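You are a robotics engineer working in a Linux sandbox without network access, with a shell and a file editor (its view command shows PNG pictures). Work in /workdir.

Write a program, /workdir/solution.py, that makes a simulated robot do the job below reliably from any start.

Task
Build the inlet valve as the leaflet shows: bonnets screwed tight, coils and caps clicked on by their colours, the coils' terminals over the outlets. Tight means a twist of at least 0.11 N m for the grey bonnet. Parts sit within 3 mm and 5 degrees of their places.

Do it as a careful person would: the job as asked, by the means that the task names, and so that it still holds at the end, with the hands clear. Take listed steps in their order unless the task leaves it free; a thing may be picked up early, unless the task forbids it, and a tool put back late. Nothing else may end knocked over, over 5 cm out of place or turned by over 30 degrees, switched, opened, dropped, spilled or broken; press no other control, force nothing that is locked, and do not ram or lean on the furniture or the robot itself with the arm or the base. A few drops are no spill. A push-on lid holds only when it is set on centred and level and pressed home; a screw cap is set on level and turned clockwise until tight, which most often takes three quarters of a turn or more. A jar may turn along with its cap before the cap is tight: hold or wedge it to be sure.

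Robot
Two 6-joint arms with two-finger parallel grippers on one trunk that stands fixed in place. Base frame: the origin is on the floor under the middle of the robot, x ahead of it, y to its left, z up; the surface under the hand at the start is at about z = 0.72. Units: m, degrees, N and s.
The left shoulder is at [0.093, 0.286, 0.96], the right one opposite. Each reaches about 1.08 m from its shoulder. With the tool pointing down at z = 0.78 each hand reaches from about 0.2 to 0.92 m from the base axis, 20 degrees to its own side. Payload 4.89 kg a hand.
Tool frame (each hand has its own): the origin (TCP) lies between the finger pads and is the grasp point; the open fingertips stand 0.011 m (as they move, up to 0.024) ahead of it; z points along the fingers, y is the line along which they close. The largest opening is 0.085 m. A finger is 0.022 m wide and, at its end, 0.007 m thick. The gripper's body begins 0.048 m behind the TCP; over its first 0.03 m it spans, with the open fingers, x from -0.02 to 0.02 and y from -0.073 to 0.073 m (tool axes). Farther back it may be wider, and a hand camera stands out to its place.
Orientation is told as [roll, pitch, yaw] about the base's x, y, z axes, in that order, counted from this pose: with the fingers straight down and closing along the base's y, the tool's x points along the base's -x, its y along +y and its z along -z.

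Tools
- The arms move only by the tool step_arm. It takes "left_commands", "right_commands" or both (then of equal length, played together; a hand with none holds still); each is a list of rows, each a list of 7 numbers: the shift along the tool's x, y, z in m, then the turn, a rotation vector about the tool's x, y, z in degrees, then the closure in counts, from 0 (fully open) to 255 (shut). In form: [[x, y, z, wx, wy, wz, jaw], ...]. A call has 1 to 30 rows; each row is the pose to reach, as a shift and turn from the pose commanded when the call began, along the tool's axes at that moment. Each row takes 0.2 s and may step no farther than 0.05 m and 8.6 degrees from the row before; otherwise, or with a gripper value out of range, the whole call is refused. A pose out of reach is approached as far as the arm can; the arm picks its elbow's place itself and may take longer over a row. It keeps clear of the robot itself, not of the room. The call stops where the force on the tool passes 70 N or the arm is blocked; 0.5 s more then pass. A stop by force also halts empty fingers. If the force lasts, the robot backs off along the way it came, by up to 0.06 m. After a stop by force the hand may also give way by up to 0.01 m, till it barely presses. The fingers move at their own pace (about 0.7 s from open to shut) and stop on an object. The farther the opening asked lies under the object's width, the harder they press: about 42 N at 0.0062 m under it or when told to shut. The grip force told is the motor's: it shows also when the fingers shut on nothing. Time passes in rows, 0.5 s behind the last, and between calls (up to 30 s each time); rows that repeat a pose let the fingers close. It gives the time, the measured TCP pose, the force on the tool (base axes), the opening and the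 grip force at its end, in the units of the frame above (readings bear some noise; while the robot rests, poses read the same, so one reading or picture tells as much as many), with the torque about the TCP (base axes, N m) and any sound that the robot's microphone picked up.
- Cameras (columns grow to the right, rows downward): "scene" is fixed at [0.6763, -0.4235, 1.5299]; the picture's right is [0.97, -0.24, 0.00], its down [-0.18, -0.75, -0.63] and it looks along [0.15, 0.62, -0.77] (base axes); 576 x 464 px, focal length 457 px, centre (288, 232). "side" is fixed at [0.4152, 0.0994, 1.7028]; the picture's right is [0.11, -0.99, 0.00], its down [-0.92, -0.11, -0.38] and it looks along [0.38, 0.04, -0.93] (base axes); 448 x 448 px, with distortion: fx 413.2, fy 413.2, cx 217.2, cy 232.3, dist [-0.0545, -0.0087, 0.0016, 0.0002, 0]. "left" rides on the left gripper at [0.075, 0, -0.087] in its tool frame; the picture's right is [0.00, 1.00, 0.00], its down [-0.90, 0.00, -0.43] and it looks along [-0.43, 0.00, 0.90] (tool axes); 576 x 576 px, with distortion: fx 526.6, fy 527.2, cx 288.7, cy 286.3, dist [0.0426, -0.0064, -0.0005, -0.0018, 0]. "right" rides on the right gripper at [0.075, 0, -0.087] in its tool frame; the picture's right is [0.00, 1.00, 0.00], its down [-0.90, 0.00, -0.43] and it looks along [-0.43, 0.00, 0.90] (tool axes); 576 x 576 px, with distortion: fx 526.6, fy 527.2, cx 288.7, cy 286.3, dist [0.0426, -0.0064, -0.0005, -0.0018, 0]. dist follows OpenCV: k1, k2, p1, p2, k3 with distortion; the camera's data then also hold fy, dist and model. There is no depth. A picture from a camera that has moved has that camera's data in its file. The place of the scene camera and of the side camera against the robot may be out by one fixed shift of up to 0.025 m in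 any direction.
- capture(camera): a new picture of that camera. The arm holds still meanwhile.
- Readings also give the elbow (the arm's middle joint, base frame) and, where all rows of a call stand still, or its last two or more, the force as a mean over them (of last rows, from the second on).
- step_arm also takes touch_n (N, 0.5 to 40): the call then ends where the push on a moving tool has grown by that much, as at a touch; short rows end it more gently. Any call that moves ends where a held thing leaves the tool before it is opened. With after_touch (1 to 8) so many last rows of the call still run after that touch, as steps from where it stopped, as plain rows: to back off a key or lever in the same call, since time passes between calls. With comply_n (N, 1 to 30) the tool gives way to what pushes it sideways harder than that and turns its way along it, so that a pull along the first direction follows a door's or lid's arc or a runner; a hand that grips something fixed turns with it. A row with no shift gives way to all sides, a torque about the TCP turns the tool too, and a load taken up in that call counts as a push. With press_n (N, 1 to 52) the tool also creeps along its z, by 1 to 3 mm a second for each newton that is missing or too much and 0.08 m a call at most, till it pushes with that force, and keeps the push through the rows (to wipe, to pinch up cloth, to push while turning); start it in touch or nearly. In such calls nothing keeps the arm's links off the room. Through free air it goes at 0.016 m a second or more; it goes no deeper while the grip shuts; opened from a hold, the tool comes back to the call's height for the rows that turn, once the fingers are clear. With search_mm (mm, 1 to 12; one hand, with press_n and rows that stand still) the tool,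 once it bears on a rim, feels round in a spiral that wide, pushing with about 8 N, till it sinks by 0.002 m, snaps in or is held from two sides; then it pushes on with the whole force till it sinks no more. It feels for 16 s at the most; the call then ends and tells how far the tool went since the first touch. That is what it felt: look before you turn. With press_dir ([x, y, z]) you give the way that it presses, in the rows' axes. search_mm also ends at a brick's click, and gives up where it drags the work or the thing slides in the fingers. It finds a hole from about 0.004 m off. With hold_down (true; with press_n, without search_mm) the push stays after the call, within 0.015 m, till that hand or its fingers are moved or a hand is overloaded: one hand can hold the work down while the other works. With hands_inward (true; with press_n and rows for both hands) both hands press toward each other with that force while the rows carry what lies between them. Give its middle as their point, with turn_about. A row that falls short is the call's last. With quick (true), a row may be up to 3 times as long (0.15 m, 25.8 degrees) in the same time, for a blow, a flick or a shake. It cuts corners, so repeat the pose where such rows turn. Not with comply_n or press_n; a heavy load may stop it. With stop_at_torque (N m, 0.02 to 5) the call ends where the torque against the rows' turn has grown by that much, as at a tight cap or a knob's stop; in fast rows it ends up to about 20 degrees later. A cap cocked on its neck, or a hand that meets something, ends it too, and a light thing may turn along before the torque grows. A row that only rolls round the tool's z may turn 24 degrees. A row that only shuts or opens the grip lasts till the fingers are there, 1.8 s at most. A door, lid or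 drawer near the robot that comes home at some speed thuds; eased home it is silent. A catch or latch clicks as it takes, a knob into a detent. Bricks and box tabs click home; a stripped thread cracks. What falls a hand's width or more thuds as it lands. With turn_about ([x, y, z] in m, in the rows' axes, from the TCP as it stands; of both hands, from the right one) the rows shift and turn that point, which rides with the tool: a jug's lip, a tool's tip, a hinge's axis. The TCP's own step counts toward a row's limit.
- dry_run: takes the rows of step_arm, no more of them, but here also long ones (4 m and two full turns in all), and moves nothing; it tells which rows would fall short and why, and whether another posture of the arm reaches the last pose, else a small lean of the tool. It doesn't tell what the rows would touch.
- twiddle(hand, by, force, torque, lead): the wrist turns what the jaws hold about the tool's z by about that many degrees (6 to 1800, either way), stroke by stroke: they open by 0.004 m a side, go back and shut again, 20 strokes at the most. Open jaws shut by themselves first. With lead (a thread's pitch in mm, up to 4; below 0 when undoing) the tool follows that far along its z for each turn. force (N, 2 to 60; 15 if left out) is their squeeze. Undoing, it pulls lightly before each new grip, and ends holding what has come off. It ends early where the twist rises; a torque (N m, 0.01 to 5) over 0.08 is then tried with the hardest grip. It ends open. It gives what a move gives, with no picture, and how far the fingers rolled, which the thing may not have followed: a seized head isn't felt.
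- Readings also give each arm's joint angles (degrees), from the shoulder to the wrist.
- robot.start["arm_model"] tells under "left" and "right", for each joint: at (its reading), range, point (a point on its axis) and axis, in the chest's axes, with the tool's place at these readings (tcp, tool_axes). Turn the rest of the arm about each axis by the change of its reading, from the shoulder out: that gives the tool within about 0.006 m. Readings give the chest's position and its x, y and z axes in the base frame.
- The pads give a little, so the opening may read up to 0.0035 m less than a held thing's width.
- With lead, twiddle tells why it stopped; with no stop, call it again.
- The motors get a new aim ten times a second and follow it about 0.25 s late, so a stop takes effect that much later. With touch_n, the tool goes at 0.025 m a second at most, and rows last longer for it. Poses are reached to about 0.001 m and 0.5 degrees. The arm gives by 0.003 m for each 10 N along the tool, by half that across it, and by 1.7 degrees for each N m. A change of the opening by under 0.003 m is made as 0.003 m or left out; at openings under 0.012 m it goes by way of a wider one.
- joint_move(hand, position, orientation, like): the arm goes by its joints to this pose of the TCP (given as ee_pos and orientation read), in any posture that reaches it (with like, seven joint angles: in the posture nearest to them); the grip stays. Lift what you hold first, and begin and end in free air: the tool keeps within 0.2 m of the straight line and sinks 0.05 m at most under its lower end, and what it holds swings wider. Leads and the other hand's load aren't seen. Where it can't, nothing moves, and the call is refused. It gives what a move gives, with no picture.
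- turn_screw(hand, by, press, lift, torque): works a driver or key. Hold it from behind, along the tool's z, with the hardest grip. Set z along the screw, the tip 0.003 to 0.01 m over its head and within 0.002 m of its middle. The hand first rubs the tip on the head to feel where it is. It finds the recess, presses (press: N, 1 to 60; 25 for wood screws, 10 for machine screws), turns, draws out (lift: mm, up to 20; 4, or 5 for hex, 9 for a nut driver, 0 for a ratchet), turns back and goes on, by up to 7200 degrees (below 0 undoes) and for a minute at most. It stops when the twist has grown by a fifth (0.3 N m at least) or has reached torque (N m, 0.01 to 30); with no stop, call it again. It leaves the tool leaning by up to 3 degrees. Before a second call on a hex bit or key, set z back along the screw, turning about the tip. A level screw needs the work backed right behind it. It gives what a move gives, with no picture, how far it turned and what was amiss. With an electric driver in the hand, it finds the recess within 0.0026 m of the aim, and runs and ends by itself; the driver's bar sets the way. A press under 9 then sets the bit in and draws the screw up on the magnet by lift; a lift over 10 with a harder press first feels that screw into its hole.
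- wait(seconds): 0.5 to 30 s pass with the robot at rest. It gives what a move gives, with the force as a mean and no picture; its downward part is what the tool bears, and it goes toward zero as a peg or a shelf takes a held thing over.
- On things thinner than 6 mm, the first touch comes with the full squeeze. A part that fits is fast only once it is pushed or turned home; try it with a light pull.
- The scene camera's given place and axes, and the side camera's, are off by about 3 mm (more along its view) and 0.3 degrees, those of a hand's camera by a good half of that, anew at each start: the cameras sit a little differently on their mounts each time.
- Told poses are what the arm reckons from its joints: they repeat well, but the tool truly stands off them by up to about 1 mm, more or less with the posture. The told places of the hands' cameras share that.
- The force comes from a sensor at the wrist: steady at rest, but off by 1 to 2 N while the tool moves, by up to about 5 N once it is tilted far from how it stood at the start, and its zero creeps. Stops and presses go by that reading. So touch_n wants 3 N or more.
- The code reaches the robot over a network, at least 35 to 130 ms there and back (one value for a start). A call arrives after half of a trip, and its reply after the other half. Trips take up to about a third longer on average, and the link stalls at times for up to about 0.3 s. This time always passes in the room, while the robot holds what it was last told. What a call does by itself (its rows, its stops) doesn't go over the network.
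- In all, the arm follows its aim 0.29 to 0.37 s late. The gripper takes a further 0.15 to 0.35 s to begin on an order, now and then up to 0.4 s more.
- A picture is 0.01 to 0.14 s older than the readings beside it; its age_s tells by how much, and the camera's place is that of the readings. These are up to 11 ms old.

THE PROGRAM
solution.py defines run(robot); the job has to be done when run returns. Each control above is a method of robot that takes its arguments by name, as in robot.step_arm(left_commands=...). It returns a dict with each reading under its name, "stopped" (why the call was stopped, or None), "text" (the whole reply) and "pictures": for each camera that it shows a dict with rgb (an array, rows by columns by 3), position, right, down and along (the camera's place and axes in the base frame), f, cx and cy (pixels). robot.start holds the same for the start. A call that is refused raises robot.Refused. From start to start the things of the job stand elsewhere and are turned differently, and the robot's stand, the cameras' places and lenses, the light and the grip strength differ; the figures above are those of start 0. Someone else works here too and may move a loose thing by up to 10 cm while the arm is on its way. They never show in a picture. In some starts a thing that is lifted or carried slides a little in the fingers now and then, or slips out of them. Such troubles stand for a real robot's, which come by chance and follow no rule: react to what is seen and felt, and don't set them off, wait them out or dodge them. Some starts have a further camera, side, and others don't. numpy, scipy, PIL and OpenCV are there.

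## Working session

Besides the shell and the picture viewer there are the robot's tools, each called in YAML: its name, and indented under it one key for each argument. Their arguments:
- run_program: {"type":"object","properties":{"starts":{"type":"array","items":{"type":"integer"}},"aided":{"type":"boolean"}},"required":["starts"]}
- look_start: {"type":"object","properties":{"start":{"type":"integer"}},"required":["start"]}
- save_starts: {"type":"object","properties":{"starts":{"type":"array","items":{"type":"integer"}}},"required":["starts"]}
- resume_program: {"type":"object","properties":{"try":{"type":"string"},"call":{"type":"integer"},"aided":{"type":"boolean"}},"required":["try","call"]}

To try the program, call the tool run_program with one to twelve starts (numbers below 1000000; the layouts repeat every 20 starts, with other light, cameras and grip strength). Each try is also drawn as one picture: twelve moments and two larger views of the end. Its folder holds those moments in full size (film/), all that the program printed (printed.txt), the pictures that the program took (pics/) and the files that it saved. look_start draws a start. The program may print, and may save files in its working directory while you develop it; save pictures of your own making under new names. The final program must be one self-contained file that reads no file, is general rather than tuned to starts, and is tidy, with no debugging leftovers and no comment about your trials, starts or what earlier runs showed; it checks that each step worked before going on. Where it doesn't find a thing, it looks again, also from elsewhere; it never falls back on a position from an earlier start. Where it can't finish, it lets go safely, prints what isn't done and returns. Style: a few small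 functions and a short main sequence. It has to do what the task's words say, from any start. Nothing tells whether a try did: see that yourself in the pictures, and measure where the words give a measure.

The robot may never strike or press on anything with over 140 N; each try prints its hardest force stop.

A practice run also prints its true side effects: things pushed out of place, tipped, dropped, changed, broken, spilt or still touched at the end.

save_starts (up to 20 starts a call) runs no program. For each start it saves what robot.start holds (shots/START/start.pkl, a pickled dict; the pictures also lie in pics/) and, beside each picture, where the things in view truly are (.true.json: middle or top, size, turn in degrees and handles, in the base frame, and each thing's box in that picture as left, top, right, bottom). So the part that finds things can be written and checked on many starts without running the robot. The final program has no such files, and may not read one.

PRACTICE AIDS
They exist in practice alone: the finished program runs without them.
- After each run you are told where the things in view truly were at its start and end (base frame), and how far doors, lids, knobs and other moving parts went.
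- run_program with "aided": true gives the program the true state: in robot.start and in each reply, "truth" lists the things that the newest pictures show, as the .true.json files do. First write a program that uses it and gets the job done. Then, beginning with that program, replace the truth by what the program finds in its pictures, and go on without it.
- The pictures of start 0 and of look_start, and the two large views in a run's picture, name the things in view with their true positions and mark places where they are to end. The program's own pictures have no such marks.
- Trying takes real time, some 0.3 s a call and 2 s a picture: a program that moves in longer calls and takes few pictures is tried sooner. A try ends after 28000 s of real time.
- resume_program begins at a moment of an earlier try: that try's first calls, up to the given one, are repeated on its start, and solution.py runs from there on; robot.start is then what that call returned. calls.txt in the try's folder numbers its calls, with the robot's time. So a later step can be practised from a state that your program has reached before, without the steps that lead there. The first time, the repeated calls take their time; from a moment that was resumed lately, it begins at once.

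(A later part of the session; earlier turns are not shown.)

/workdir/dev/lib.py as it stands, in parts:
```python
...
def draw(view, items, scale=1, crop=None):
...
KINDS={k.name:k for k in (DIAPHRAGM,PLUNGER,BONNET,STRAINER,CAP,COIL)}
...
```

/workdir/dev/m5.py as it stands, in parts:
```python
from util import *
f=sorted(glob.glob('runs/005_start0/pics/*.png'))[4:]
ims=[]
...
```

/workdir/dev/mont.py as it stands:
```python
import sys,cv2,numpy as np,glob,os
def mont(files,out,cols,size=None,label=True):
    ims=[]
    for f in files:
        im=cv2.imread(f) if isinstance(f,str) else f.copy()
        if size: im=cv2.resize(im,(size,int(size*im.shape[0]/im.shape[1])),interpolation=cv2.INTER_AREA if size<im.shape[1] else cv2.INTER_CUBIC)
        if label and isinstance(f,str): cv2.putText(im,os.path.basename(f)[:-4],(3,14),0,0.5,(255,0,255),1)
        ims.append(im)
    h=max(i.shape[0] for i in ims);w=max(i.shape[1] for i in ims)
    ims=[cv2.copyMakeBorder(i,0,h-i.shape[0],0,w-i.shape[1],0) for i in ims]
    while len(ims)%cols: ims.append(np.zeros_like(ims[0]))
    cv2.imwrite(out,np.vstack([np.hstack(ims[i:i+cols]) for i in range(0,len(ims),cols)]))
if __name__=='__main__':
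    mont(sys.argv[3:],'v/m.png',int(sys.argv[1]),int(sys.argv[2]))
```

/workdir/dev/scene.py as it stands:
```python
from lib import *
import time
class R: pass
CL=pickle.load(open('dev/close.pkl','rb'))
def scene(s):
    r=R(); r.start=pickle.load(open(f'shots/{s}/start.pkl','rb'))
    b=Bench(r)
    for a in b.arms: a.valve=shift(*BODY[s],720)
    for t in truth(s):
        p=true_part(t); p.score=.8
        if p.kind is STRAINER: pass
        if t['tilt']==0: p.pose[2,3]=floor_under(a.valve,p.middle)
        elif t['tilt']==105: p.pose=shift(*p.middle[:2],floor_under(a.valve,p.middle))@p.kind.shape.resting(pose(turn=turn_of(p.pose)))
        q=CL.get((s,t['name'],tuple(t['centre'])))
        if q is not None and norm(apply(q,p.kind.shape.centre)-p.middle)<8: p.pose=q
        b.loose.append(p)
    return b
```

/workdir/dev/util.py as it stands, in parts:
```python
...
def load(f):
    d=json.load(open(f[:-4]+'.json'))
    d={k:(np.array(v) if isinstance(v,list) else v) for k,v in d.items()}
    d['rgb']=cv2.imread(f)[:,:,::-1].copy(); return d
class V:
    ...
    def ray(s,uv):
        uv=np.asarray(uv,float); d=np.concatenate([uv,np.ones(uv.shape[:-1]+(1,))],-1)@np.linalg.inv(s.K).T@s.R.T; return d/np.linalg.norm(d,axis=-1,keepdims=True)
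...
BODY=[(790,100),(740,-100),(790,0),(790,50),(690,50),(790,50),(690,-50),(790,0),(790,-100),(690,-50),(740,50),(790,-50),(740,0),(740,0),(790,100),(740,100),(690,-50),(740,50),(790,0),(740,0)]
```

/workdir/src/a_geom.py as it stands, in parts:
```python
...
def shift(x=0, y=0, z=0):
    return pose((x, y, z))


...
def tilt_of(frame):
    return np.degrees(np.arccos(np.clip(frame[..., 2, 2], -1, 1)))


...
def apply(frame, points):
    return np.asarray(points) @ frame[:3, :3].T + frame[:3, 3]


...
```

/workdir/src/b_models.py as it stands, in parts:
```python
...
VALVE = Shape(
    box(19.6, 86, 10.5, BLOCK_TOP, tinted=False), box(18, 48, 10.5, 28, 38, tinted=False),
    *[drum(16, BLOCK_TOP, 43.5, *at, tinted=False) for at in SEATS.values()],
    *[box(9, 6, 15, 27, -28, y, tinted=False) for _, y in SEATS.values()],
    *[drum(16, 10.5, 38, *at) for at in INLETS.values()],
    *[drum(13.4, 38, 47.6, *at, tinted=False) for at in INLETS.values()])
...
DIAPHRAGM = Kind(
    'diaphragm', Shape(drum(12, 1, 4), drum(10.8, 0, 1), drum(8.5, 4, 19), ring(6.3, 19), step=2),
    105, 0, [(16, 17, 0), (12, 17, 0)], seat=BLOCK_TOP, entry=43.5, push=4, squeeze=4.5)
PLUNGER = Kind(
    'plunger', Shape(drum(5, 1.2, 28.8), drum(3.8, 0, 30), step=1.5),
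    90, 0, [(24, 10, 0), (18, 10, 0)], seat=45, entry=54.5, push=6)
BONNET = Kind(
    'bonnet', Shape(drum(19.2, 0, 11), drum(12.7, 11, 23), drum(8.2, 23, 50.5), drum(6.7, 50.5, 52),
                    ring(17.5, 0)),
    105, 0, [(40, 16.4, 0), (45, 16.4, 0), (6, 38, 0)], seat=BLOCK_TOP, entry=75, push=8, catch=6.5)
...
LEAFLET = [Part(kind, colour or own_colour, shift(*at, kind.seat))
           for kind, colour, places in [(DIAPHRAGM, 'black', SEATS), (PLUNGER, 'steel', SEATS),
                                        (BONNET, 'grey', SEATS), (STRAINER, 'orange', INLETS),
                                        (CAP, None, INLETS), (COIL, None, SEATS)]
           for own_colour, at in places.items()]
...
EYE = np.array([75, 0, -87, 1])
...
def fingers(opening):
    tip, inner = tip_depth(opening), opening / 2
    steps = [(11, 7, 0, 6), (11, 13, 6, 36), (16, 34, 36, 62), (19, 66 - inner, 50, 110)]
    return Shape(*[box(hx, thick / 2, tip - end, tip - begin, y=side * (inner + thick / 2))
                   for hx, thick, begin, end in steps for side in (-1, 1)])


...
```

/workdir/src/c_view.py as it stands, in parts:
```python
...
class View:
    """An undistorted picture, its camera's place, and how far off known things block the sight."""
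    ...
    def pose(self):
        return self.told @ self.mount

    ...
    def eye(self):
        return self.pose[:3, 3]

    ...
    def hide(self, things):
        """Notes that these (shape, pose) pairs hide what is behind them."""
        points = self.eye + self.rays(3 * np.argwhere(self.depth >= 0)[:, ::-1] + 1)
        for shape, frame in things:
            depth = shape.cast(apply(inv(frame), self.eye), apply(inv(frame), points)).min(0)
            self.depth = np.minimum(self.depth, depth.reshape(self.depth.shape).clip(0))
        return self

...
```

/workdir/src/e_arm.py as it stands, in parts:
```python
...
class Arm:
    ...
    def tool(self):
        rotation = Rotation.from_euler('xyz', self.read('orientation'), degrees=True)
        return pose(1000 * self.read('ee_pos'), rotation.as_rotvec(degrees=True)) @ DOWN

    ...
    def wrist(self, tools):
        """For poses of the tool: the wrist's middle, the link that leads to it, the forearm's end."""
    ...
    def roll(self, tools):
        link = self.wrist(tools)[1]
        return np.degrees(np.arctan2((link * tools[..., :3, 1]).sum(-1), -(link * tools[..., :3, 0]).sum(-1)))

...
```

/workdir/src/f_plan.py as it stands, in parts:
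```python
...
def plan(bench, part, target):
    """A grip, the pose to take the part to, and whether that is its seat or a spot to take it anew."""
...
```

View /workdir/runs/009_start34/film.png

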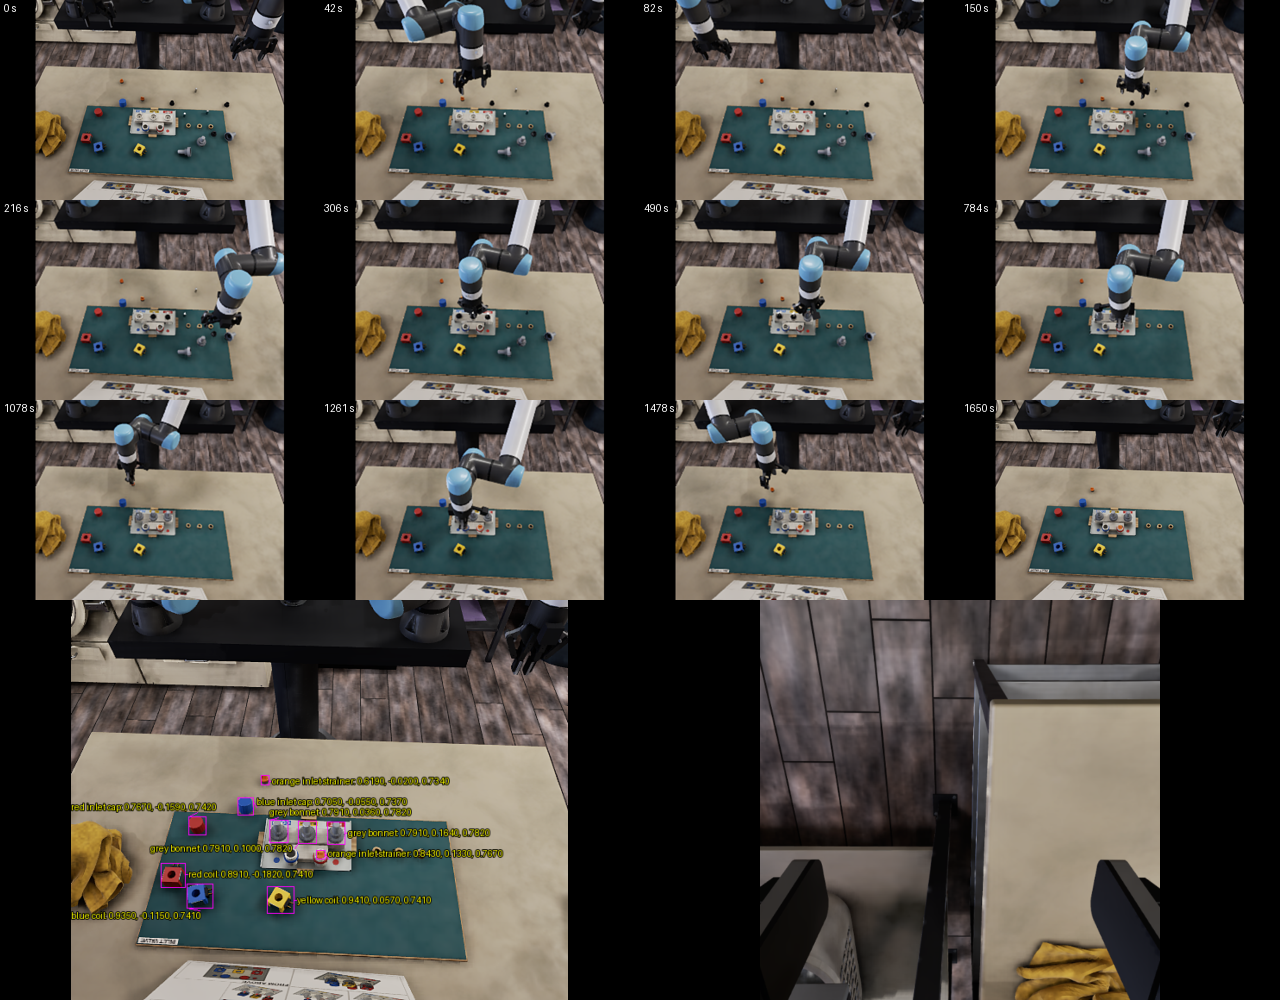

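```bash
cd /workdir && head -qn2 runs/009_*/notes.txt | cut -c1-120; cat > dev/t_col.py <<'E'
from scene import *
b=scene(14); arm=b.arms[0]
L=pickle.load(open('runs/009_start34/log.pkl','rb'))
for l in L:
    if 360<l['t']<400 or 610<l['t']<640:
        T=l['tool']; m,k,e=arm.wrist(T); print(l['t'],l['tag'],l['side'],T[:3,3],'z',T[:3,2],'x',T[:3,0],'mid',m,'link',k,'end',e,'roll',arm.roll(T), 'cam',(T@EYE)[:3])
b=scene(8); arm=b.arms[0]
p=[p for p in b.loose if p.kind is BONNET and tilt_of(p.pose)>110][0]
b.loose=[q for q in b.loose if q.kind not in (DIAPHRAGM,PLUNGER,BONNET) or q is p]
g,pl,f=plan(b,p,LEAFLET[8])
for T in (p.pose@g.tool, p.pose@g.tool@shift(z=-35)):
    m,k,e=arm.wrist(T); print(T[:3,3],'z',T[:3,2],'x',T[:3,0],'mid',m,'link',k,'end',e,'roll',arm.roll(T), 'cam',(T@EYE)[:3])
E
OMP_NUM_THREADS=1 python3 dev/t_col.py
```

```text
left valve [790.09  -0.58 720.5 ] -0.15 [-0.26  1.25 -1.26] [0.88 0.82 0.8  0.87]
right valve [790.15  -0.05 720.3 ] -0.05 [1.43 0.91 1.03] [0.89 0.82 0.83 0.87]
left valve [690.07  49.56 720.5 ] -0.08 [ 0.25  2.32 -1.55] [0.86 0.79 0.79 0.85]
right valve [689.89  49.49 720.4 ] -0.05 [ 1.82  0.21 -2.76] [0.82 0.76 0.74 0.83]
left valve [790.02  49.92 720.2 ] -0.00 [ 1.5  -0.33  0.41] [0.87 0.84 0.81 0.87]
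right valve [790.12  49.45 720.7 ] 0.14 [ 1.85 -0.31  4.22] [0.84 0.74 0.82 0.86]
left valve [689.38 -51.27 721.  ] -0.11 [0.2  0.33 1.55] [0.81 0.76 0.76 0.82]
right valve [690.38 -50.07 721.  ] 0.39 [ 0.6  -1.86  3.63] [0.83 0.79 0.76 0.83]
left valve [ 789.51 -100.68  720.9 ] -0.18 [0.41 0.29 0.38] [0.87 0.84 0.85 0.85]
right valve [ 789.89 -100.29  720.4 ] -0.09 [ 0.95 -0.17  4.19] [0.86 0.79 0.79 0.86]
left valve [739.59  49.51 720.9 ] -0.15 [-1.46  0.09  1.91] [0.82 0.75 0.76 0.83]
right valve [739.76  49.69 720.1 ] 0.27 [ 1.   -1.03 -0.69] [0.86 0.79 0.78 0.86]
left valve [740.23  -0.15 720.2 ] -0.04 [-0.22 -0.    1.94] [0.88 0.83 0.81 0.88]
right valve [740.31   0.38 720.8 ] 0.20 [ 0.82 -0.21 -1.51] [0.85 0.79 0.77 0.83]
left valve [790.04 100.74 719.3 ] -0.27 [-1.1  -0.05  2.74] [0.83 0.78 0.74 0.84]
right valve [790.22 100.25 726.6 ] -0.06 [2.04 0.06 0.57] [0.83 0.74 0.81 0.84]
left valve [739.84 100.21 720.1 ] 0.17 [2.46 1.03 0.79] [0.84 0.78 0.79 0.85]
right valve [739.63 100.45 720.4 ] 0.00 [ 2.52 -0.43  4.81] [0.87 0.81 0.83 0.87]
left valve [690.04 -50.26 720.3 ] 0.01 [-1.64 -0.21  0.31] [0.84 0.79 0.79 0.85]
right valve [689.56 -49.69 720.4 ] 0.19 [ 1.91 -1.19 -3.41] [0.88 0.85 0.81 0.91]
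left valve [790.09  -0.32 720.5 ] -0.12 [ 0.14 -0.13  4.63] [0.81 0.74 0.68 0.87]
right valve [790.35  -1.04 719.4 ] -0.18 [ 1.09 -1.49 -1.59] [0.86 0.8  0.8  0.86]
left valve [739.54  -0.39 720.5 ] -0.32 [-1.13  0.36  2.91] [0.87 0.8  0.78 0.87]
right valve [739.98  -0.67 720.5 ] -0.27 [ 2.33 -1.11 -1.33] [0.84 0.83 0.79 0.85]
365.2 pre left [930.3 215.7 783.2] z [ 0.18  0.63 -0.75] x [ 0.02 -0.77 -0.64] mid [886.57  62.86 965.66] link [ 0.97 -0.26  0.02] end [824.14 217.96 963.89] roll -101.9601877823748 cam [916.29 103.07 800.89]
379.2 hand left [528.1  34.7 755.9] z [ 0.79  0.45 -0.42] x [0.36 0.21 0.91] mid [337.98 -75.02 857.79] link [ 0.61 -0.66  0.44] end [374.67  82.18 814.22] roll 118.66500202018861 cam [487.07  11.09 860.56]
395.1 stock left [559.3  29.2 799.7] z [ 0.12  0.12 -0.99] x [-0.9   0.44 -0.05] mid [ 530.95    0.05 1038.26] link [ 0.87 -0.49  0.04] end [ 509.85  165.86 1033.92] roll -3.1925797767394632 cam [481.96  51.91 881.54]
399.9 stock left [539.6  42.  819.6] z [ 0.  0. -1.] x [0.71 0.71 0.  ] mid [ 539.3   41.1 1061.6] link [ 0.9  -0.43 -0.  ] end [ 507.16  205.19 1061.65] roll 109.2506397222687 cam [592.43  94.8  906.86]
620.2 pre left [820.3 495.  761.3] z [ 0.51 -0.76 -0.4 ] x [ 0.26 -0.31  0.92] mid [697.18 679.45 858.17] link [0.83 0.55 0.01] end [539.94 736.29 856.85] roll -93.10291657013737 cam [795.17 538.01 864.8 ]
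632.2 hand left [601.4  -7.1 782.6] z [ 0.67 -0.39 -0.64] x [-0.55  0.32 -0.77] mid [440.13  86.5  936.86] link [ 0.57 -0.28  0.77] end [441.19 234.93 859.89] roll 2.6258360640955685 cam [502.02  50.45 780.27]
[851.73 255.98 745.36] z [ 0.08 -0.91 -0.4 ] x [-0.01 -0.41  0.91] mid [832.7  476.58 843.02] link [ 0.91  0.23 -0.34] end [708.8  583.53 877.18] roll -65.31607024906688 cam [843.89 304.86 849.01]
[848.98 287.89 759.49] z [ 0.08 -0.91 -0.4 ] x [-0.01 -0.41  0.91] mid [829.95 508.49 857.15] link [ 0.87  0.26 -0.41] end [704.6  611.08 898.6 ] roll -60.29957075068422 cam [841.14 336.76 863.14]
```

```bash
cd /workdir && ls shots/8/pics; python3 dev/mont.py 4 480 $(for s in 0 2 3 5 7 8 9 11 14 15 17 19; do ls shots/$s/pics/*scene.png; done); grep -rhoi '"name": "[^"]*"' shots/*/pics/*.true.json | sort | uniq -c
```

```text
000_left.json
000_left.png
000_left.true.json
000_right.json
000_right.png
000_right.true.json
000_scene.json
000_scene.png
000_scene.true.json
000_side.json
000_side.png
000_side.true.json
    240 "name": "black diaphragm"
     80 "name": "blue coil"
     80 "name": "blue inlet cap"
    240 "name": "grey bonnet"
    160 "name": "orange inlet strainer"
     80 "name": "red coil"
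     80 "name": "red inlet cap"
    240 "name": "steel plunger"
     80 "name": "yellow coil"
```

View /workdir/v/m.png

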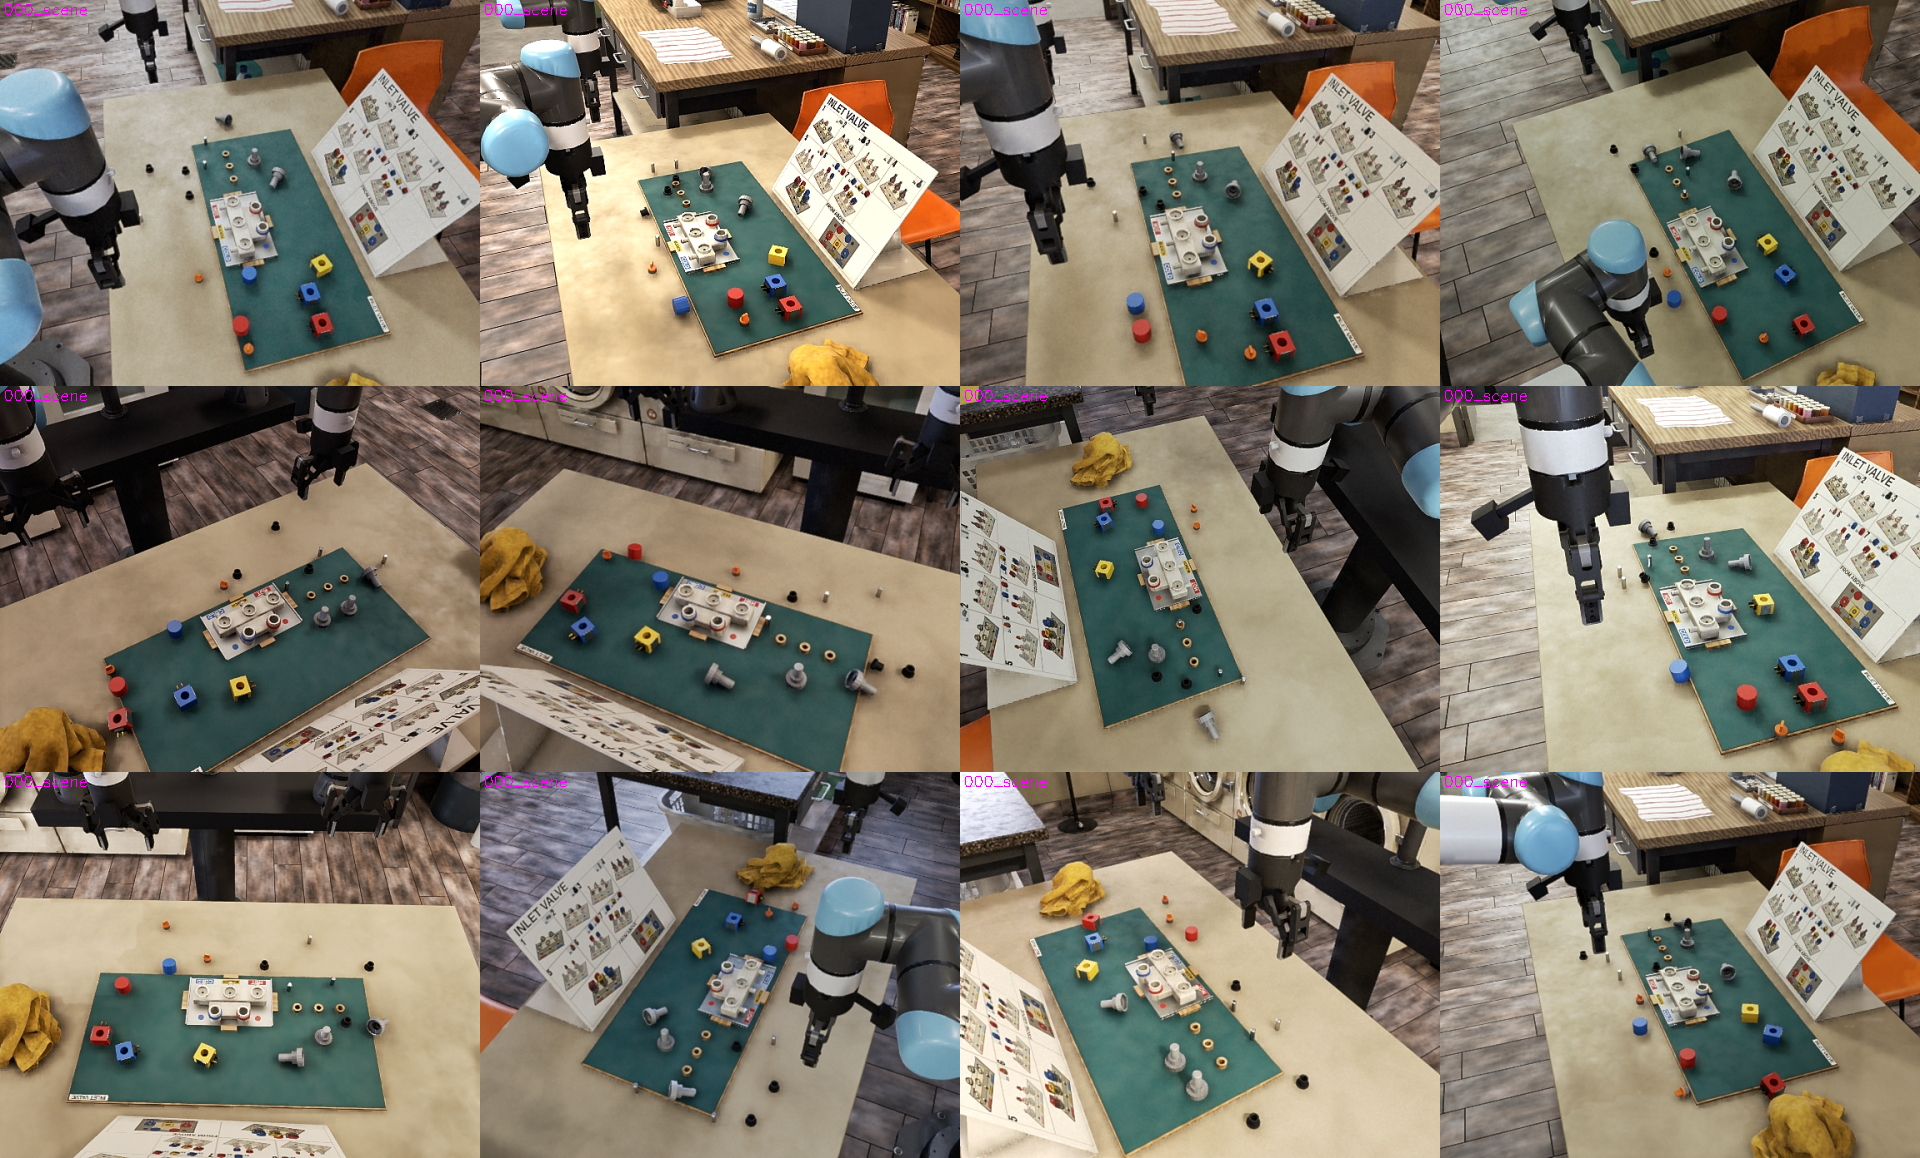

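```bash
cd /workdir && cat > dev/t_b.py <<'E'
from util import *
ims=[]
for s in range(20):
  for c in ('scene','side'):
    f=f'shots/{s}/pics/000_{c}.png'
    if os.path.exists(f):
        p=load(f); print(s,c,(p['position']*1000-[*BODY[s],720]).round(),p['along'].round(2)) if c=='scene' else 0
def tile(f,x0,y0):
    v=V(load(f)); im=cv2.resize(v.rgb[y0:y0+160,x0:x0+320,::-1],None,fx=2,fy=2,interpolation=cv2.INTER_CUBIC); return im
t=[tile('shots/2/pics/000_scene.png',140,0),tile('shots/11/pics/000_scene.png',180,0),tile('shots/0/pics/000_scene.png',200,0),
   tile('runs/009_start28/pics/000_scene.png',0,0),tile('shots/15/pics/000_scene.png',100,0),tile('shots/17/pics/000_scene.png',0,0)]
cv2.imwrite('v/b.png',np.vstack([np.hstack(t[:3]),np.hstack(t[3:])]))
E
python3 dev/t_b.py
```

```text
0 scene [-114. -524.  810.] [ 0.15  0.62 -0.77]
1 scene [-218. -689.  654.] [ 0.25  0.76 -0.6 ]
2 scene [-267. -956.  796.] [ 0.29  0.78 -0.55]
3 scene [-117. -600.  697.] [ 0.2   0.72 -0.66]
4 scene [598. -60. 746.] [-0.68  0.12 -0.73]
5 scene [-321. -606. 1156.] [ 0.25  0.54 -0.81]
6 scene [-181. -686.  640.] [ 0.18  0.75 -0.63]
7 scene [ 445. -295.  837.] [-0.53  0.3  -0.79]
8 scene [541. 255. 772.] [-0.62 -0.26 -0.74]
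9 scene [104. 565. 856.] [-0.18 -0.51 -0.84]
10 scene [ 616. -102.  661.] [-0.73  0.13 -0.67]
11 scene [-249. -731.  618.] [ 0.24  0.79 -0.56]
12 scene [-560.  882.  800.] [ 0.46 -0.64 -0.62]
13 scene [473. 531. 685.] [-0.55 -0.56 -0.62]
14 scene [456.  32. 854.] [-0.56 -0.01 -0.83]
15 scene [-292.  792. 1013.] [ 0.27 -0.62 -0.74]
16 scene [492.  12. 865.] [-0.56 -0.02 -0.83]
17 scene [298. 646. 666.] [-0.38 -0.66 -0.65]
18 scene [-138. -618.  764.] [ 0.19  0.67 -0.72]
19 scene [-311. -962.  818.] [ 0.26  0.78 -0.57]
```

View /workdir/v/b.png

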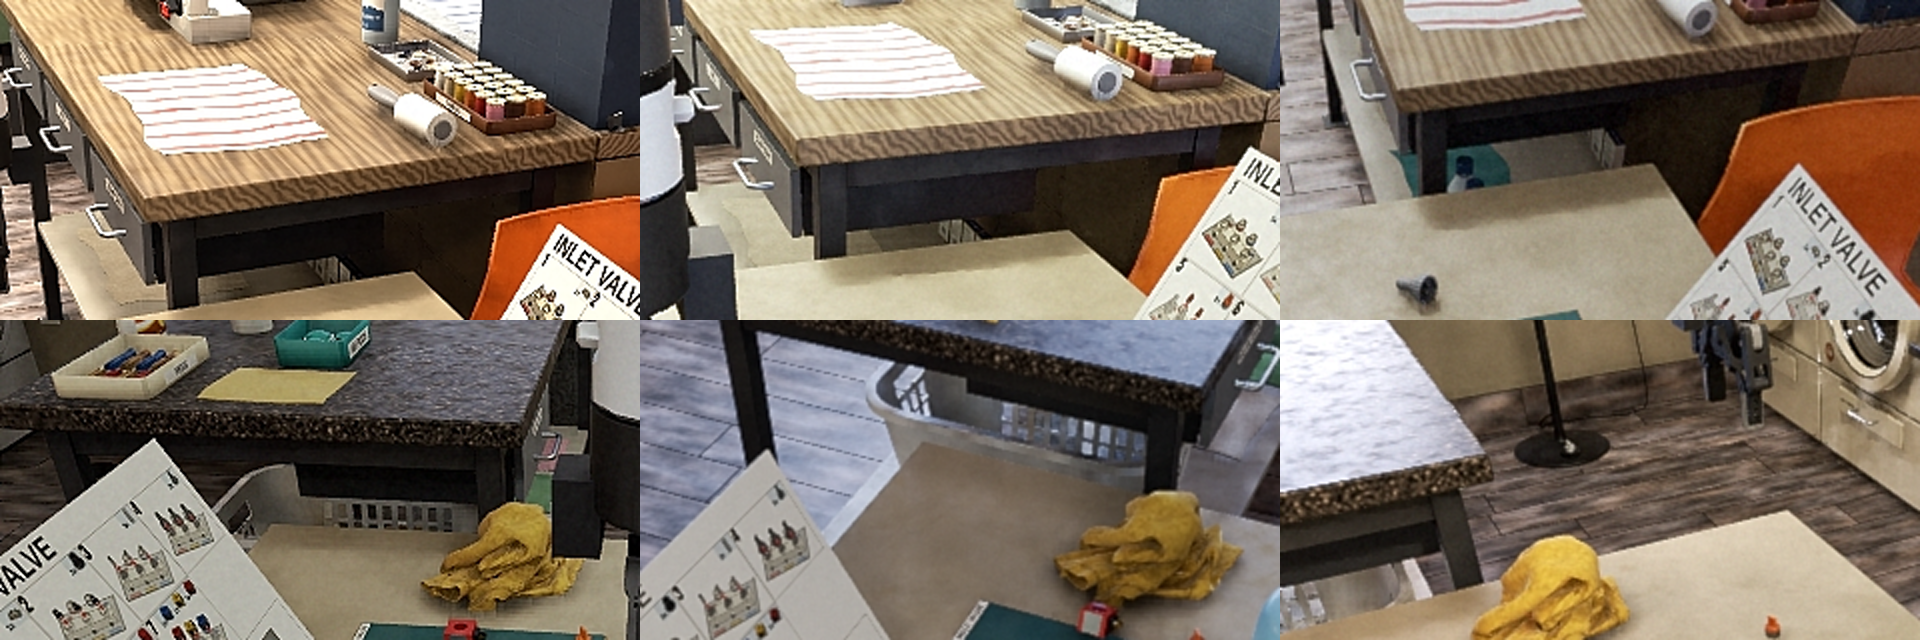

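```bash
cd /workdir && cat > dev/t_b2.py <<'E'
from util import *
def tri(obs):
    A=np.zeros((3,3)); b=np.zeros(3); rs=[]
    for f,s,x0,y0,u,v in obs:
        V_=V(load(f)); d=V_.ray([x0+u/2,y0+v/2]); p=V_.p*1000-[*BODY[s],720]; P=np.eye(3)-np.outer(d,d); A+=P; b+=P@p; rs.append((P,p,d))
    x=np.linalg.solve(A,b); print(x,[np.linalg.norm(P@(x-p)).round() for P,p,d in rs],[ (p+d*(180-p[2])/d[2]).round() for P,p,d in rs])
S='shots/%d/pics/000_scene.png'
tri([(S%2,2,140,0,143,200),(S%11,11,180,0,160,141),(S%0,0,200,0,112,91)])
tri([('runs/009_start28/pics/000_scene.png',8,0,0,527,105),(S%15,15,100,0,562,69),(S%17,17,0,0,210,136)])
E
python3 dev/t_b2.py
```

```text
[ 86.9614 639.4496 161.93  ] [np.float64(16.0), np.float64(6.0), np.float64(11.0)] [array([ 78., 558., 180.]), array([ 78., 604., 180.]), array([ 76., 623., 180.])]
[  72.9329 -658.466   154.3108] [np.float64(5.0), np.float64(3.0), np.float64(3.0)] [array([  59., -592.,  180.]), array([  62., -609.,  180.]), array([  87., -592.,  180.])]
```

```bash
cd /workdir && grep -B2 -A5 "196.90" runs/009_start28/notes.txt | cut -c1-200; echo; grep -B2 -A5 "192.10" runs/009_start39/notes.txt | cut -c1-200; echo;  grep -B2 -A5 "223.70" runs/009_start38/notes.txt | cut -c1-200; echo; grep -B7 -A7 "591.80" runs/009_start28/notes.txt | cut -c1-200; echo; grep -B8 -A1 "tilt 19" runs/009_start30/notes.txt | cut -c1-200; grep -h -A3 "^black" runs/009*/notes.txt | grep "grip " | awk '{print $2,$4}' | tr '\n' ';'
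```

```text
black diaphragm 0.84 [783.22 305.02 730.23] tilt 0.00 left w 17 lean 0.00 0.00 to [ 789.64 -100.59  756.4 ] True t 186.20
  pregrasp [ 0.19 -0.12 -0.02] [0.83] true [-1.2 -0.2  1.2] tilt 0/0
   ! 196.90 step_arm {'stopped': 'stopped in row 2 (left hand): the held thing left the tool; the commanded pose is now the measured one'}
  grip 14.80 17 9.8 [0.8 0.1 0.1] [ 0.04 -0.08 -0.69]
  in hand [ 0.03  0.29 -0.07] [ 0.12 -1.08 -0.01] [0.57] [0.3] true [0.2 0.7 2. ] tilt 0/0
  valve [0.16 0.23] -0.08 [0.81]
  down [0.1  0.76 1.1 ] [-0.3  0.2  4.2]
  press {} [0.1  0.66 1.1 ] [-0.4  0.2  4.1]

black diaphragm 0.85 [722.75 127.46 737.72] tilt 0.00 left w 17 lean 0.00 0.00 to [739.6   -0.39 756.  ] True t 181.40
  pregrasp [ 0.06 -0.03  0.02] [0.82] true [0.5 0.3 0.7] tilt 0/0
   ! 192.10 step_arm {'stopped': 'stopped in row 2 (left hand): the held thing left the tool; the commanded pose is now the measured one'}
  grip 16.50 17 0.2 [0.2 1.1 0.2] [0.2  0.44 0.03]
MISHAP black diaphragm the jaws missed it
black diaphragm 0.86 [833.43 382.62 729.95] tilt 0.00 left w 17 lean 0.00 0.00 to [739.6   -0.39 756.  ] True t 204.20
  pregrasp [ 0.03  0.01 -0.  ] [0.84] true [-0.1 -0.7  0.9] tilt 0/0
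  grip 14.00 17 6.9 [0.5 0.6 0.7] [-0.11 -1.15 -0.56]

black diaphragm 0.84 [764.15 132.74 737.78] tilt 0.00 left w 17 lean 0.00 0.00 to [789.94 -64.3  756.  ] True t 214.70
  pregrasp [-0.03  0.19  0.01] [0.77] true [-0.1  0.1  0.8] tilt 0/0
   ! 223.70 step_arm {'stopped': 'stopped in row 2 (left hand): the held thing left the tool; the commanded pose is now the measured one'}
  grip 13.10 17 11.2 [0.1 0.3 0.5] [ 0.3   0.14 -0.22]
  in hand [-0.26  0.85  0.04] [-0.84 -0.76  0.01] [0.53] [0.28] true [-0.4  0.2  0.2] tilt 0/0
  valve [-0.   -0.16] -0.02 [0.76]
  down [-0.31  0.06  0.5 ] [0.3 1.7 2.4]
  press {} [-0.11 -0.04  0.  ] [-1.   1.1  4.4]

black diaphragm 0.86 [529.51  31.98 730.27] tilt 0.00 right w 17 lean 0.00 0.00 to [ 789.79 -164.29  755.9 ] True t 552.60
  pregrasp [ 0.58  0.28 -0.  ] [0.86] true [ 0.3 -0.   1.3] tilt 0/0
  grip 13.60 17 6.8 [0.1 0.5 1.1] [ 0.18 -1.14 -0.43]
  in hand [-0.1   0.05 -0.08] [ 0.61 -1.71 -0.02] [0.57] [0.31] OFF [0.  0.4 2.2] tilt 1/0
  valve [0.27 0.02] -0.01 [0.83]
  down [-0.06 -0.23  2.5 ] [0.2 0.5 1.2]
  press {} [-0.06 -0.13  2.5 ] [-0.8  0.2  4.6]
   ! 591.80 step_arm {'stopped': 'stopped in row 8 (right hand): the held thing left the tool; the commanded pose is now the measured one'}
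  press {'search_mm': 4} [ 2.04 -1.63 -1.5 ] [-2.5  0.   3.2]
  sits 0.57 1.50 0.31 true [-0.6 -0.8  0.4] tilt 0/0
steel plunger 0.56 [609.49 218.15 734.42] tilt 2.48 left w 10 lean 2.48 0.00 to [789.99 -36.36 765.9 ] True t 607.80
  pregrasp [-0.25 -0.17  0.  ] [0.67] true [-0.1 -0.2 -0.6] tilt 0/2
  grip 10.00 10 44.4 [ 0.8 -0.5  0.7] [-0.17 -0.57  0.29]
  in hand [-0.24 -0.46 -0.06] [ 1.02 -1.65  0.01] [0.24] [0.58] true [-0.4  0.6 -0.2] tilt 3/0
  valve [ 0.24 -0.54] 0.27 [0.78]

  sits 0.67 -0.50 0.42 true [-0.4  0.5  0.9] tilt 0/0
black diaphragm 0.79 [631.41  84.16 730.23] tilt 0.00 left w 17 lean 0.00 0.00 to [739.28  49.66 756.4 ] True t 178.70
  pregrasp [ 0.29  0.22 -0.03] [0.76] true [-0.1  0.5  1.2] tilt 0/0
  grip 13.90 17 7.6 [0.7 0.3 0.1] [ 0.04  0.63 -0.1 ]
  in hand [-0.33  0.57 -0.01] [-0.9  -0.7  -0.01] [0.51] [0.26] true [-0.5  0.5  0.5] tilt 0/0
  valve [ 0.44 -0.27] -0.06 [0.79]
  down [-0.32 -0.4   3.6 ] [ 0.2  0.  -0.5]
  press {} [0.08 0.1  2.  ] [-1.6  1.5  3.9]
  sits 0.57 -3.00 0.37 OFF [ 0.9  0.2 -2.1] tilt 19/0
black diaphragm 0.81 [687.05 370.47 737.93] tilt 0.00 left w 17 lean 0.00 0.00 to [739.54 -14.6  756.4 ] True t 210.90
13.70 5.7;14.00 5.7;14.00 7.6;14.80 8.3;14.00 5.4;14.00 6.5;14.30 7.3;14.00 6.1;13.70 6.7;13.30 5.3;12.90 6.6;13.70 6.1;13.70 5.9;13.70 5.3;13.60 6.3;14.80 9.8;16.80 0.1;14.40 6.5;13.60 6.8;14.30 6.1;13.90 7.6;14.30 6.4;14.40 6.1;14.40 6.3;14.40 6.4;13.60 5.4;13.60 6.9;14.00 6.9;14.10 7.0;13.70 5.8;13.70 7.6;14.10 6.0;14.30 6.4;14.10 8.0;13.10 5.1;13.10 7.9;13.10 11.2;14.00 6.2;16.50 0.2;14.00 6.9;13.50 5.7;
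```

```bash
cd /workdir && cat > dev/runlib.py <<'E'
from lib import *
def runlog(d):
    d='/workdir/runs/'+d
    L=pickle.load(open(d+'/log.pkl','rb')); P=[f for f in sorted(glob.glob(d+'/pics/*.png')) if not os.path.basename(f).startswith('000_')]
    for l,f in zip(L,P): l['file']=f
    return L
def view_of(l):
    return View(load(l['file']),l['mount'],l['white']).hide([(fingers(l['width']),l['tool'])])
def built_of(l,n=None):
    return [(VALVE,l['valve'])]+[(p.kind.shape,l['valve']@p.pose) for p in LEAFLET[:l['n'] if n is None else n]]
def sheet(ims,cols,f='/workdir/v/m.png'):
    ims=list(ims)
    while len(ims)%cols: ims.append(0*ims[0])
    cv2.imwrite(f,np.vstack([np.hstack(ims[i:i+cols]) for i in range(0,len(ims),cols)]))
def label(im,t):
    cv2.putText(im,t,(3,12),0,0.42,(0,255,255),1); return im
E
cat > dev/t1.py <<'E'
from runlib import *
ims=[]
for d,t0,t1 in (('009_start32',804,1000),('009_start28',190,196),('009_start39',185,192),('009_start38',218,224)):
    for l in [l for l in runlog(d) if l['tag']=='pre' and t0<l['t']<t1][:1]:
        v=view_of(l); k=KINDS[l['name'].split()[-1]]
        ims.append(label(draw(v,[(k.shape,l['pose'])],2,(apply(l['pose'],k.shape.centre),200)),d+' %d'%l['t']))
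        ims.append(cv2.resize(draw(v,[]),(400,400)))
sheet(ims,4)
E
OMP_NUM_THREADS=1 python3 dev/t1.py
```

```text
(no output)
```

View /workdir/v/m.png

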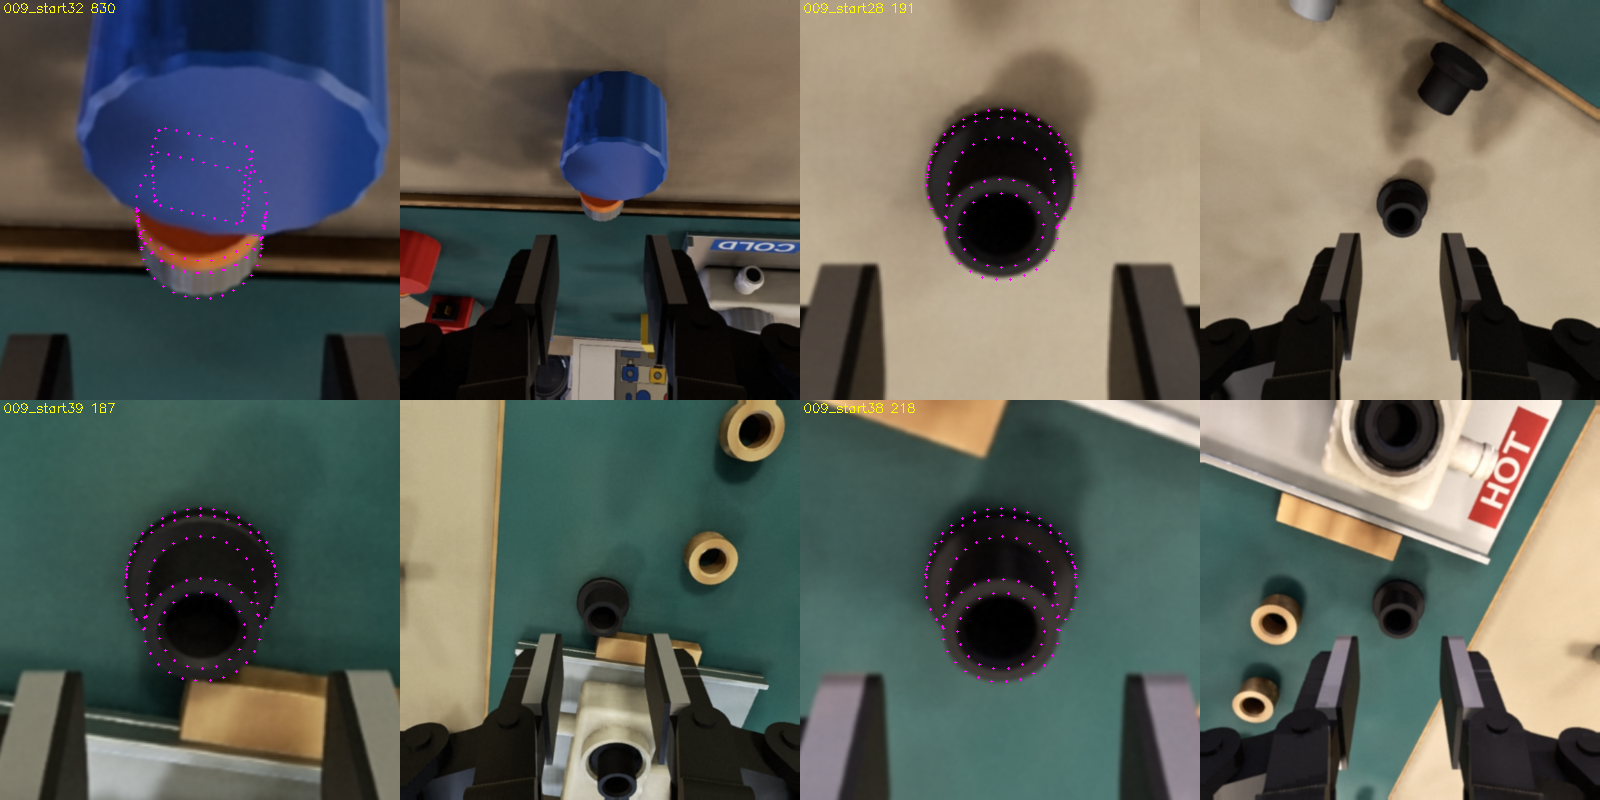

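```bash
cd /workdir && grep -m1 -B8 -A2 "MISHAP" runs/009_start36/notes.txt | cut -c1-200; echo; grep -B4 -A3 "MISHAP" runs/009_start25/notes.txt | cut -c1-200; echo; grep -B4 -A3 "MISHAP" runs/009_start35/notes.txt | cut -c1-200;  grep -h -B3 -A2 "NOT THERE" runs/009_start*/notes.txt | cut -c1-200
cat > dev/t2.py <<'E'
from runlib import *
ims=[]
for d in ('009_start30','009_start25'):
    for l in [l for l in runlog(d) if l['tag']=='sits']:
        v=view_of(l).hide(built_of(l)); p=LEAFLET[l['n']]; f=l['valve']@p.pose
        ims.append(label(draw(v,[(p.kind.shape,f)],1.1,(apply(f,p.kind.shape.centre),120)),d+' %d'%l['t']))
sheet(ims,8)
E
OMP_NUM_THREADS=1 python3 dev/t2.py
```

```text
  press {} [ 0.04  0.03 -2.  ] [-0.5 -0.5  6.6]
  sits 0.35 -1.50 0.25 true [-0.1  0.5  0.3] tilt 0/0
steel plunger 0.65 [603.75 224.   724.47] tilt 90.02 left w 10 lean 5.02 5.00 to [559.76  -5.65 725.3 ] False t 285.60
  pregrasp [ 0.07  0.31 -0.48] [0.68] true [ 0.2  0.3 -1. ] tilt 90/90
  grip 9.70 10 43.4 [ 0.4 -1.4  0.9] [0.07 0.32 0.03]
  in hand [ 0.24 -0.28  0.07] [-0.08 -0.08  0.84] [0.44] [0.41] true [ 0.3  0.4 -0.7] tilt 90/90
  valve [ 0.02 -0.08] 0.00 [0.08]
  down [ 0.04 -0.24 -1.14] [-0.1 -0.1  0.4]
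MISHAP steel plunger no way to take the steel plunger
steel plunger 0.72 [789.93 214.62 742.92] tilt 0.00 left w 10 lean 0.00 0.00 to [689.87 -50.43 765.3 ] True t 337.70
  pregrasp [ 0.17  0.32 -0.01] [0.69] true [ 0.  -0.1 -0.1] tilt 0/0

red coil 0.86 [580.79 -11.02 733.88] tilt 0.00 left w 37.60 lean 0.00 0.00 to [790.83 114.35 778.7 ] True t 1103.40
  pregrasp [ 0.1   0.25 -0.14] [0.86] true [-0.6 -0.6  0.7] tilt 0/0
  grip 37.40 37.60 38.6 [ 1.1 -0.2  0.2] [ 0.49 -0.03 -0.1 ]
   ! 1126.70 step_arm {'stopped': 'stopped in row 5 (left hand): the held thing left the tool; the commanded pose is now the measured one'}
MISHAP red coil it slipped out
survey ['coil 0.47 t90 ', 'coil 0.46 t149 '] 5
red coil 0.86 [658.51 -17.37 733.86] tilt 0.00 left w 37.60 lean 0.00 0.00 to [790.83 114.35 778.7 ] True t 1219.60
  pregrasp [-0.38  0.35 -0.16] [0.86] true [-0.1 -0.3  0.7] tilt 0/0
--
blue coil 0.87 [ 927.43 -107.46  741.65] tilt 0.00 right w 37.60 lean 5.00 5.00 to [581.29 -10.35 720.7 ] False t 1375.20
  pregrasp [0.19 0.03 0.02] [0.86] true [ 0.5 -0.1  0.6] tilt 0/0
  grip 37.40 37.60 41.5 [-1.6  0.5  1.6] [-0.05 -0.1   0.21]
   ! 1389.80 step_arm {'stopped': 'stopped in row 4 (right hand): the held thing left the tool; the commanded pose is now the measured one'}
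MISHAP blue coil it slipped out
survey [] 1
blue coil 0.87 [ 928.35 -106.69  741.66] tilt 0.00 right w 37.60 lean 5.00 5.00 to [581.29 -10.35 720.7 ] False t 1451.50
  pregrasp [-0.12 -0.18 -0.05] [0.87] true [0.  0.2 0.6] tilt 0/0

grey bonnet 0.83 [892.78 252.3  742.2 ] tilt 105.28 right w 16.40 lean 45.29 60.00 to [529.98 -19.71 720.4 ] False t 604.80
  pregrasp [-0.39  0.34  0.43] [0.77] true [-0.7  0.8  0.2] tilt 105/105
  grip 16.30 16.40 40.9 [-0.6 -0.7  1.7] [-0.66 -0.04  0.15]
   ! 625.40 step_arm {'stopped': 'stopped in row 6 (right hand): the held thing left the tool; the commanded pose is now the measured one', 'heard': 'thud'}
MISHAP grey bonnet it slipped out
survey [] 8
grey bonnet 0.80 [904.29 269.73 753.8 ] tilt 0.00 left w 16.40 lean 0.00 0.00 to [740.4   36.42 755.6 ] True t 709.20
  pregrasp [ 0.22  0.07 -0.01] [0.74] true [-0.4  0.3 -0.2] tilt 0/0
  in hand [0.07 0.47 0.76] [-0.05 -0.37  0.06] [0.51] [0.55] true [0.2 0.6 0.5] tilt 1/0
  valve [-0.09 -0.39] 0.07 [0.36]
  down [0.31 0.06 0.32] [ 0.8 -0.1 -0.6]
NOT THERE grey bonnet
grey bonnet 0.81 [509.86 -53.6  746.59] tilt 0.00 left w 16.40 lean 0.00 0.00 to [789.89 113.97 755.7 ] True t 448.10
  pregrasp [ 0.04  0.78 -0.06] [0.78] true [-0.2  0.   0.5] tilt 0/0
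--
  in hand [ 0.32 -0.    0.34] [ 0.    0.04 -0.  ] [0.36] [0.51] true [ 0.2  0.8 -0.4] tilt 1/0
  valve [ 0.03 -0.45] 0.11 [0.18]
  down [ 0.31  0.19 -0.45] [-2.6  3.2 -0.9]
NOT THERE grey bonnet
grey bonnet 0.68 [597.69  60.34 746.64] tilt 0.00 left w 16.40 lean 0.00 0.00 to [739.32 -14.47 756.4 ] True t 677.20
  pregrasp [ 0.13  0.24 -0.02] [0.64] true [ 0.4 -0.1  0.6] tilt 0/0
--
  down [-0.13 -0.18 -0.3 ] [-0.5  0.8  1.5]
  press {} [-0.23 -0.38 -1.7 ] [-1.3  1.   6.3]
  sits 0.49 0.00 0.35 true [-0.  -0.2  0.1] tilt 0/0
NOT THERE grey bonnet
grey bonnet 0.79 [748.24 410.73 741.8 ] tilt 104.59 left w 16.40 lean 54.60 50.00 to [610.14 -20.07 720.1 ] False t 355.00
  pregrasp [0.09 0.01 0.35] [0.77] true [-0.2 -0.4 -0.1] tilt 105/105
```

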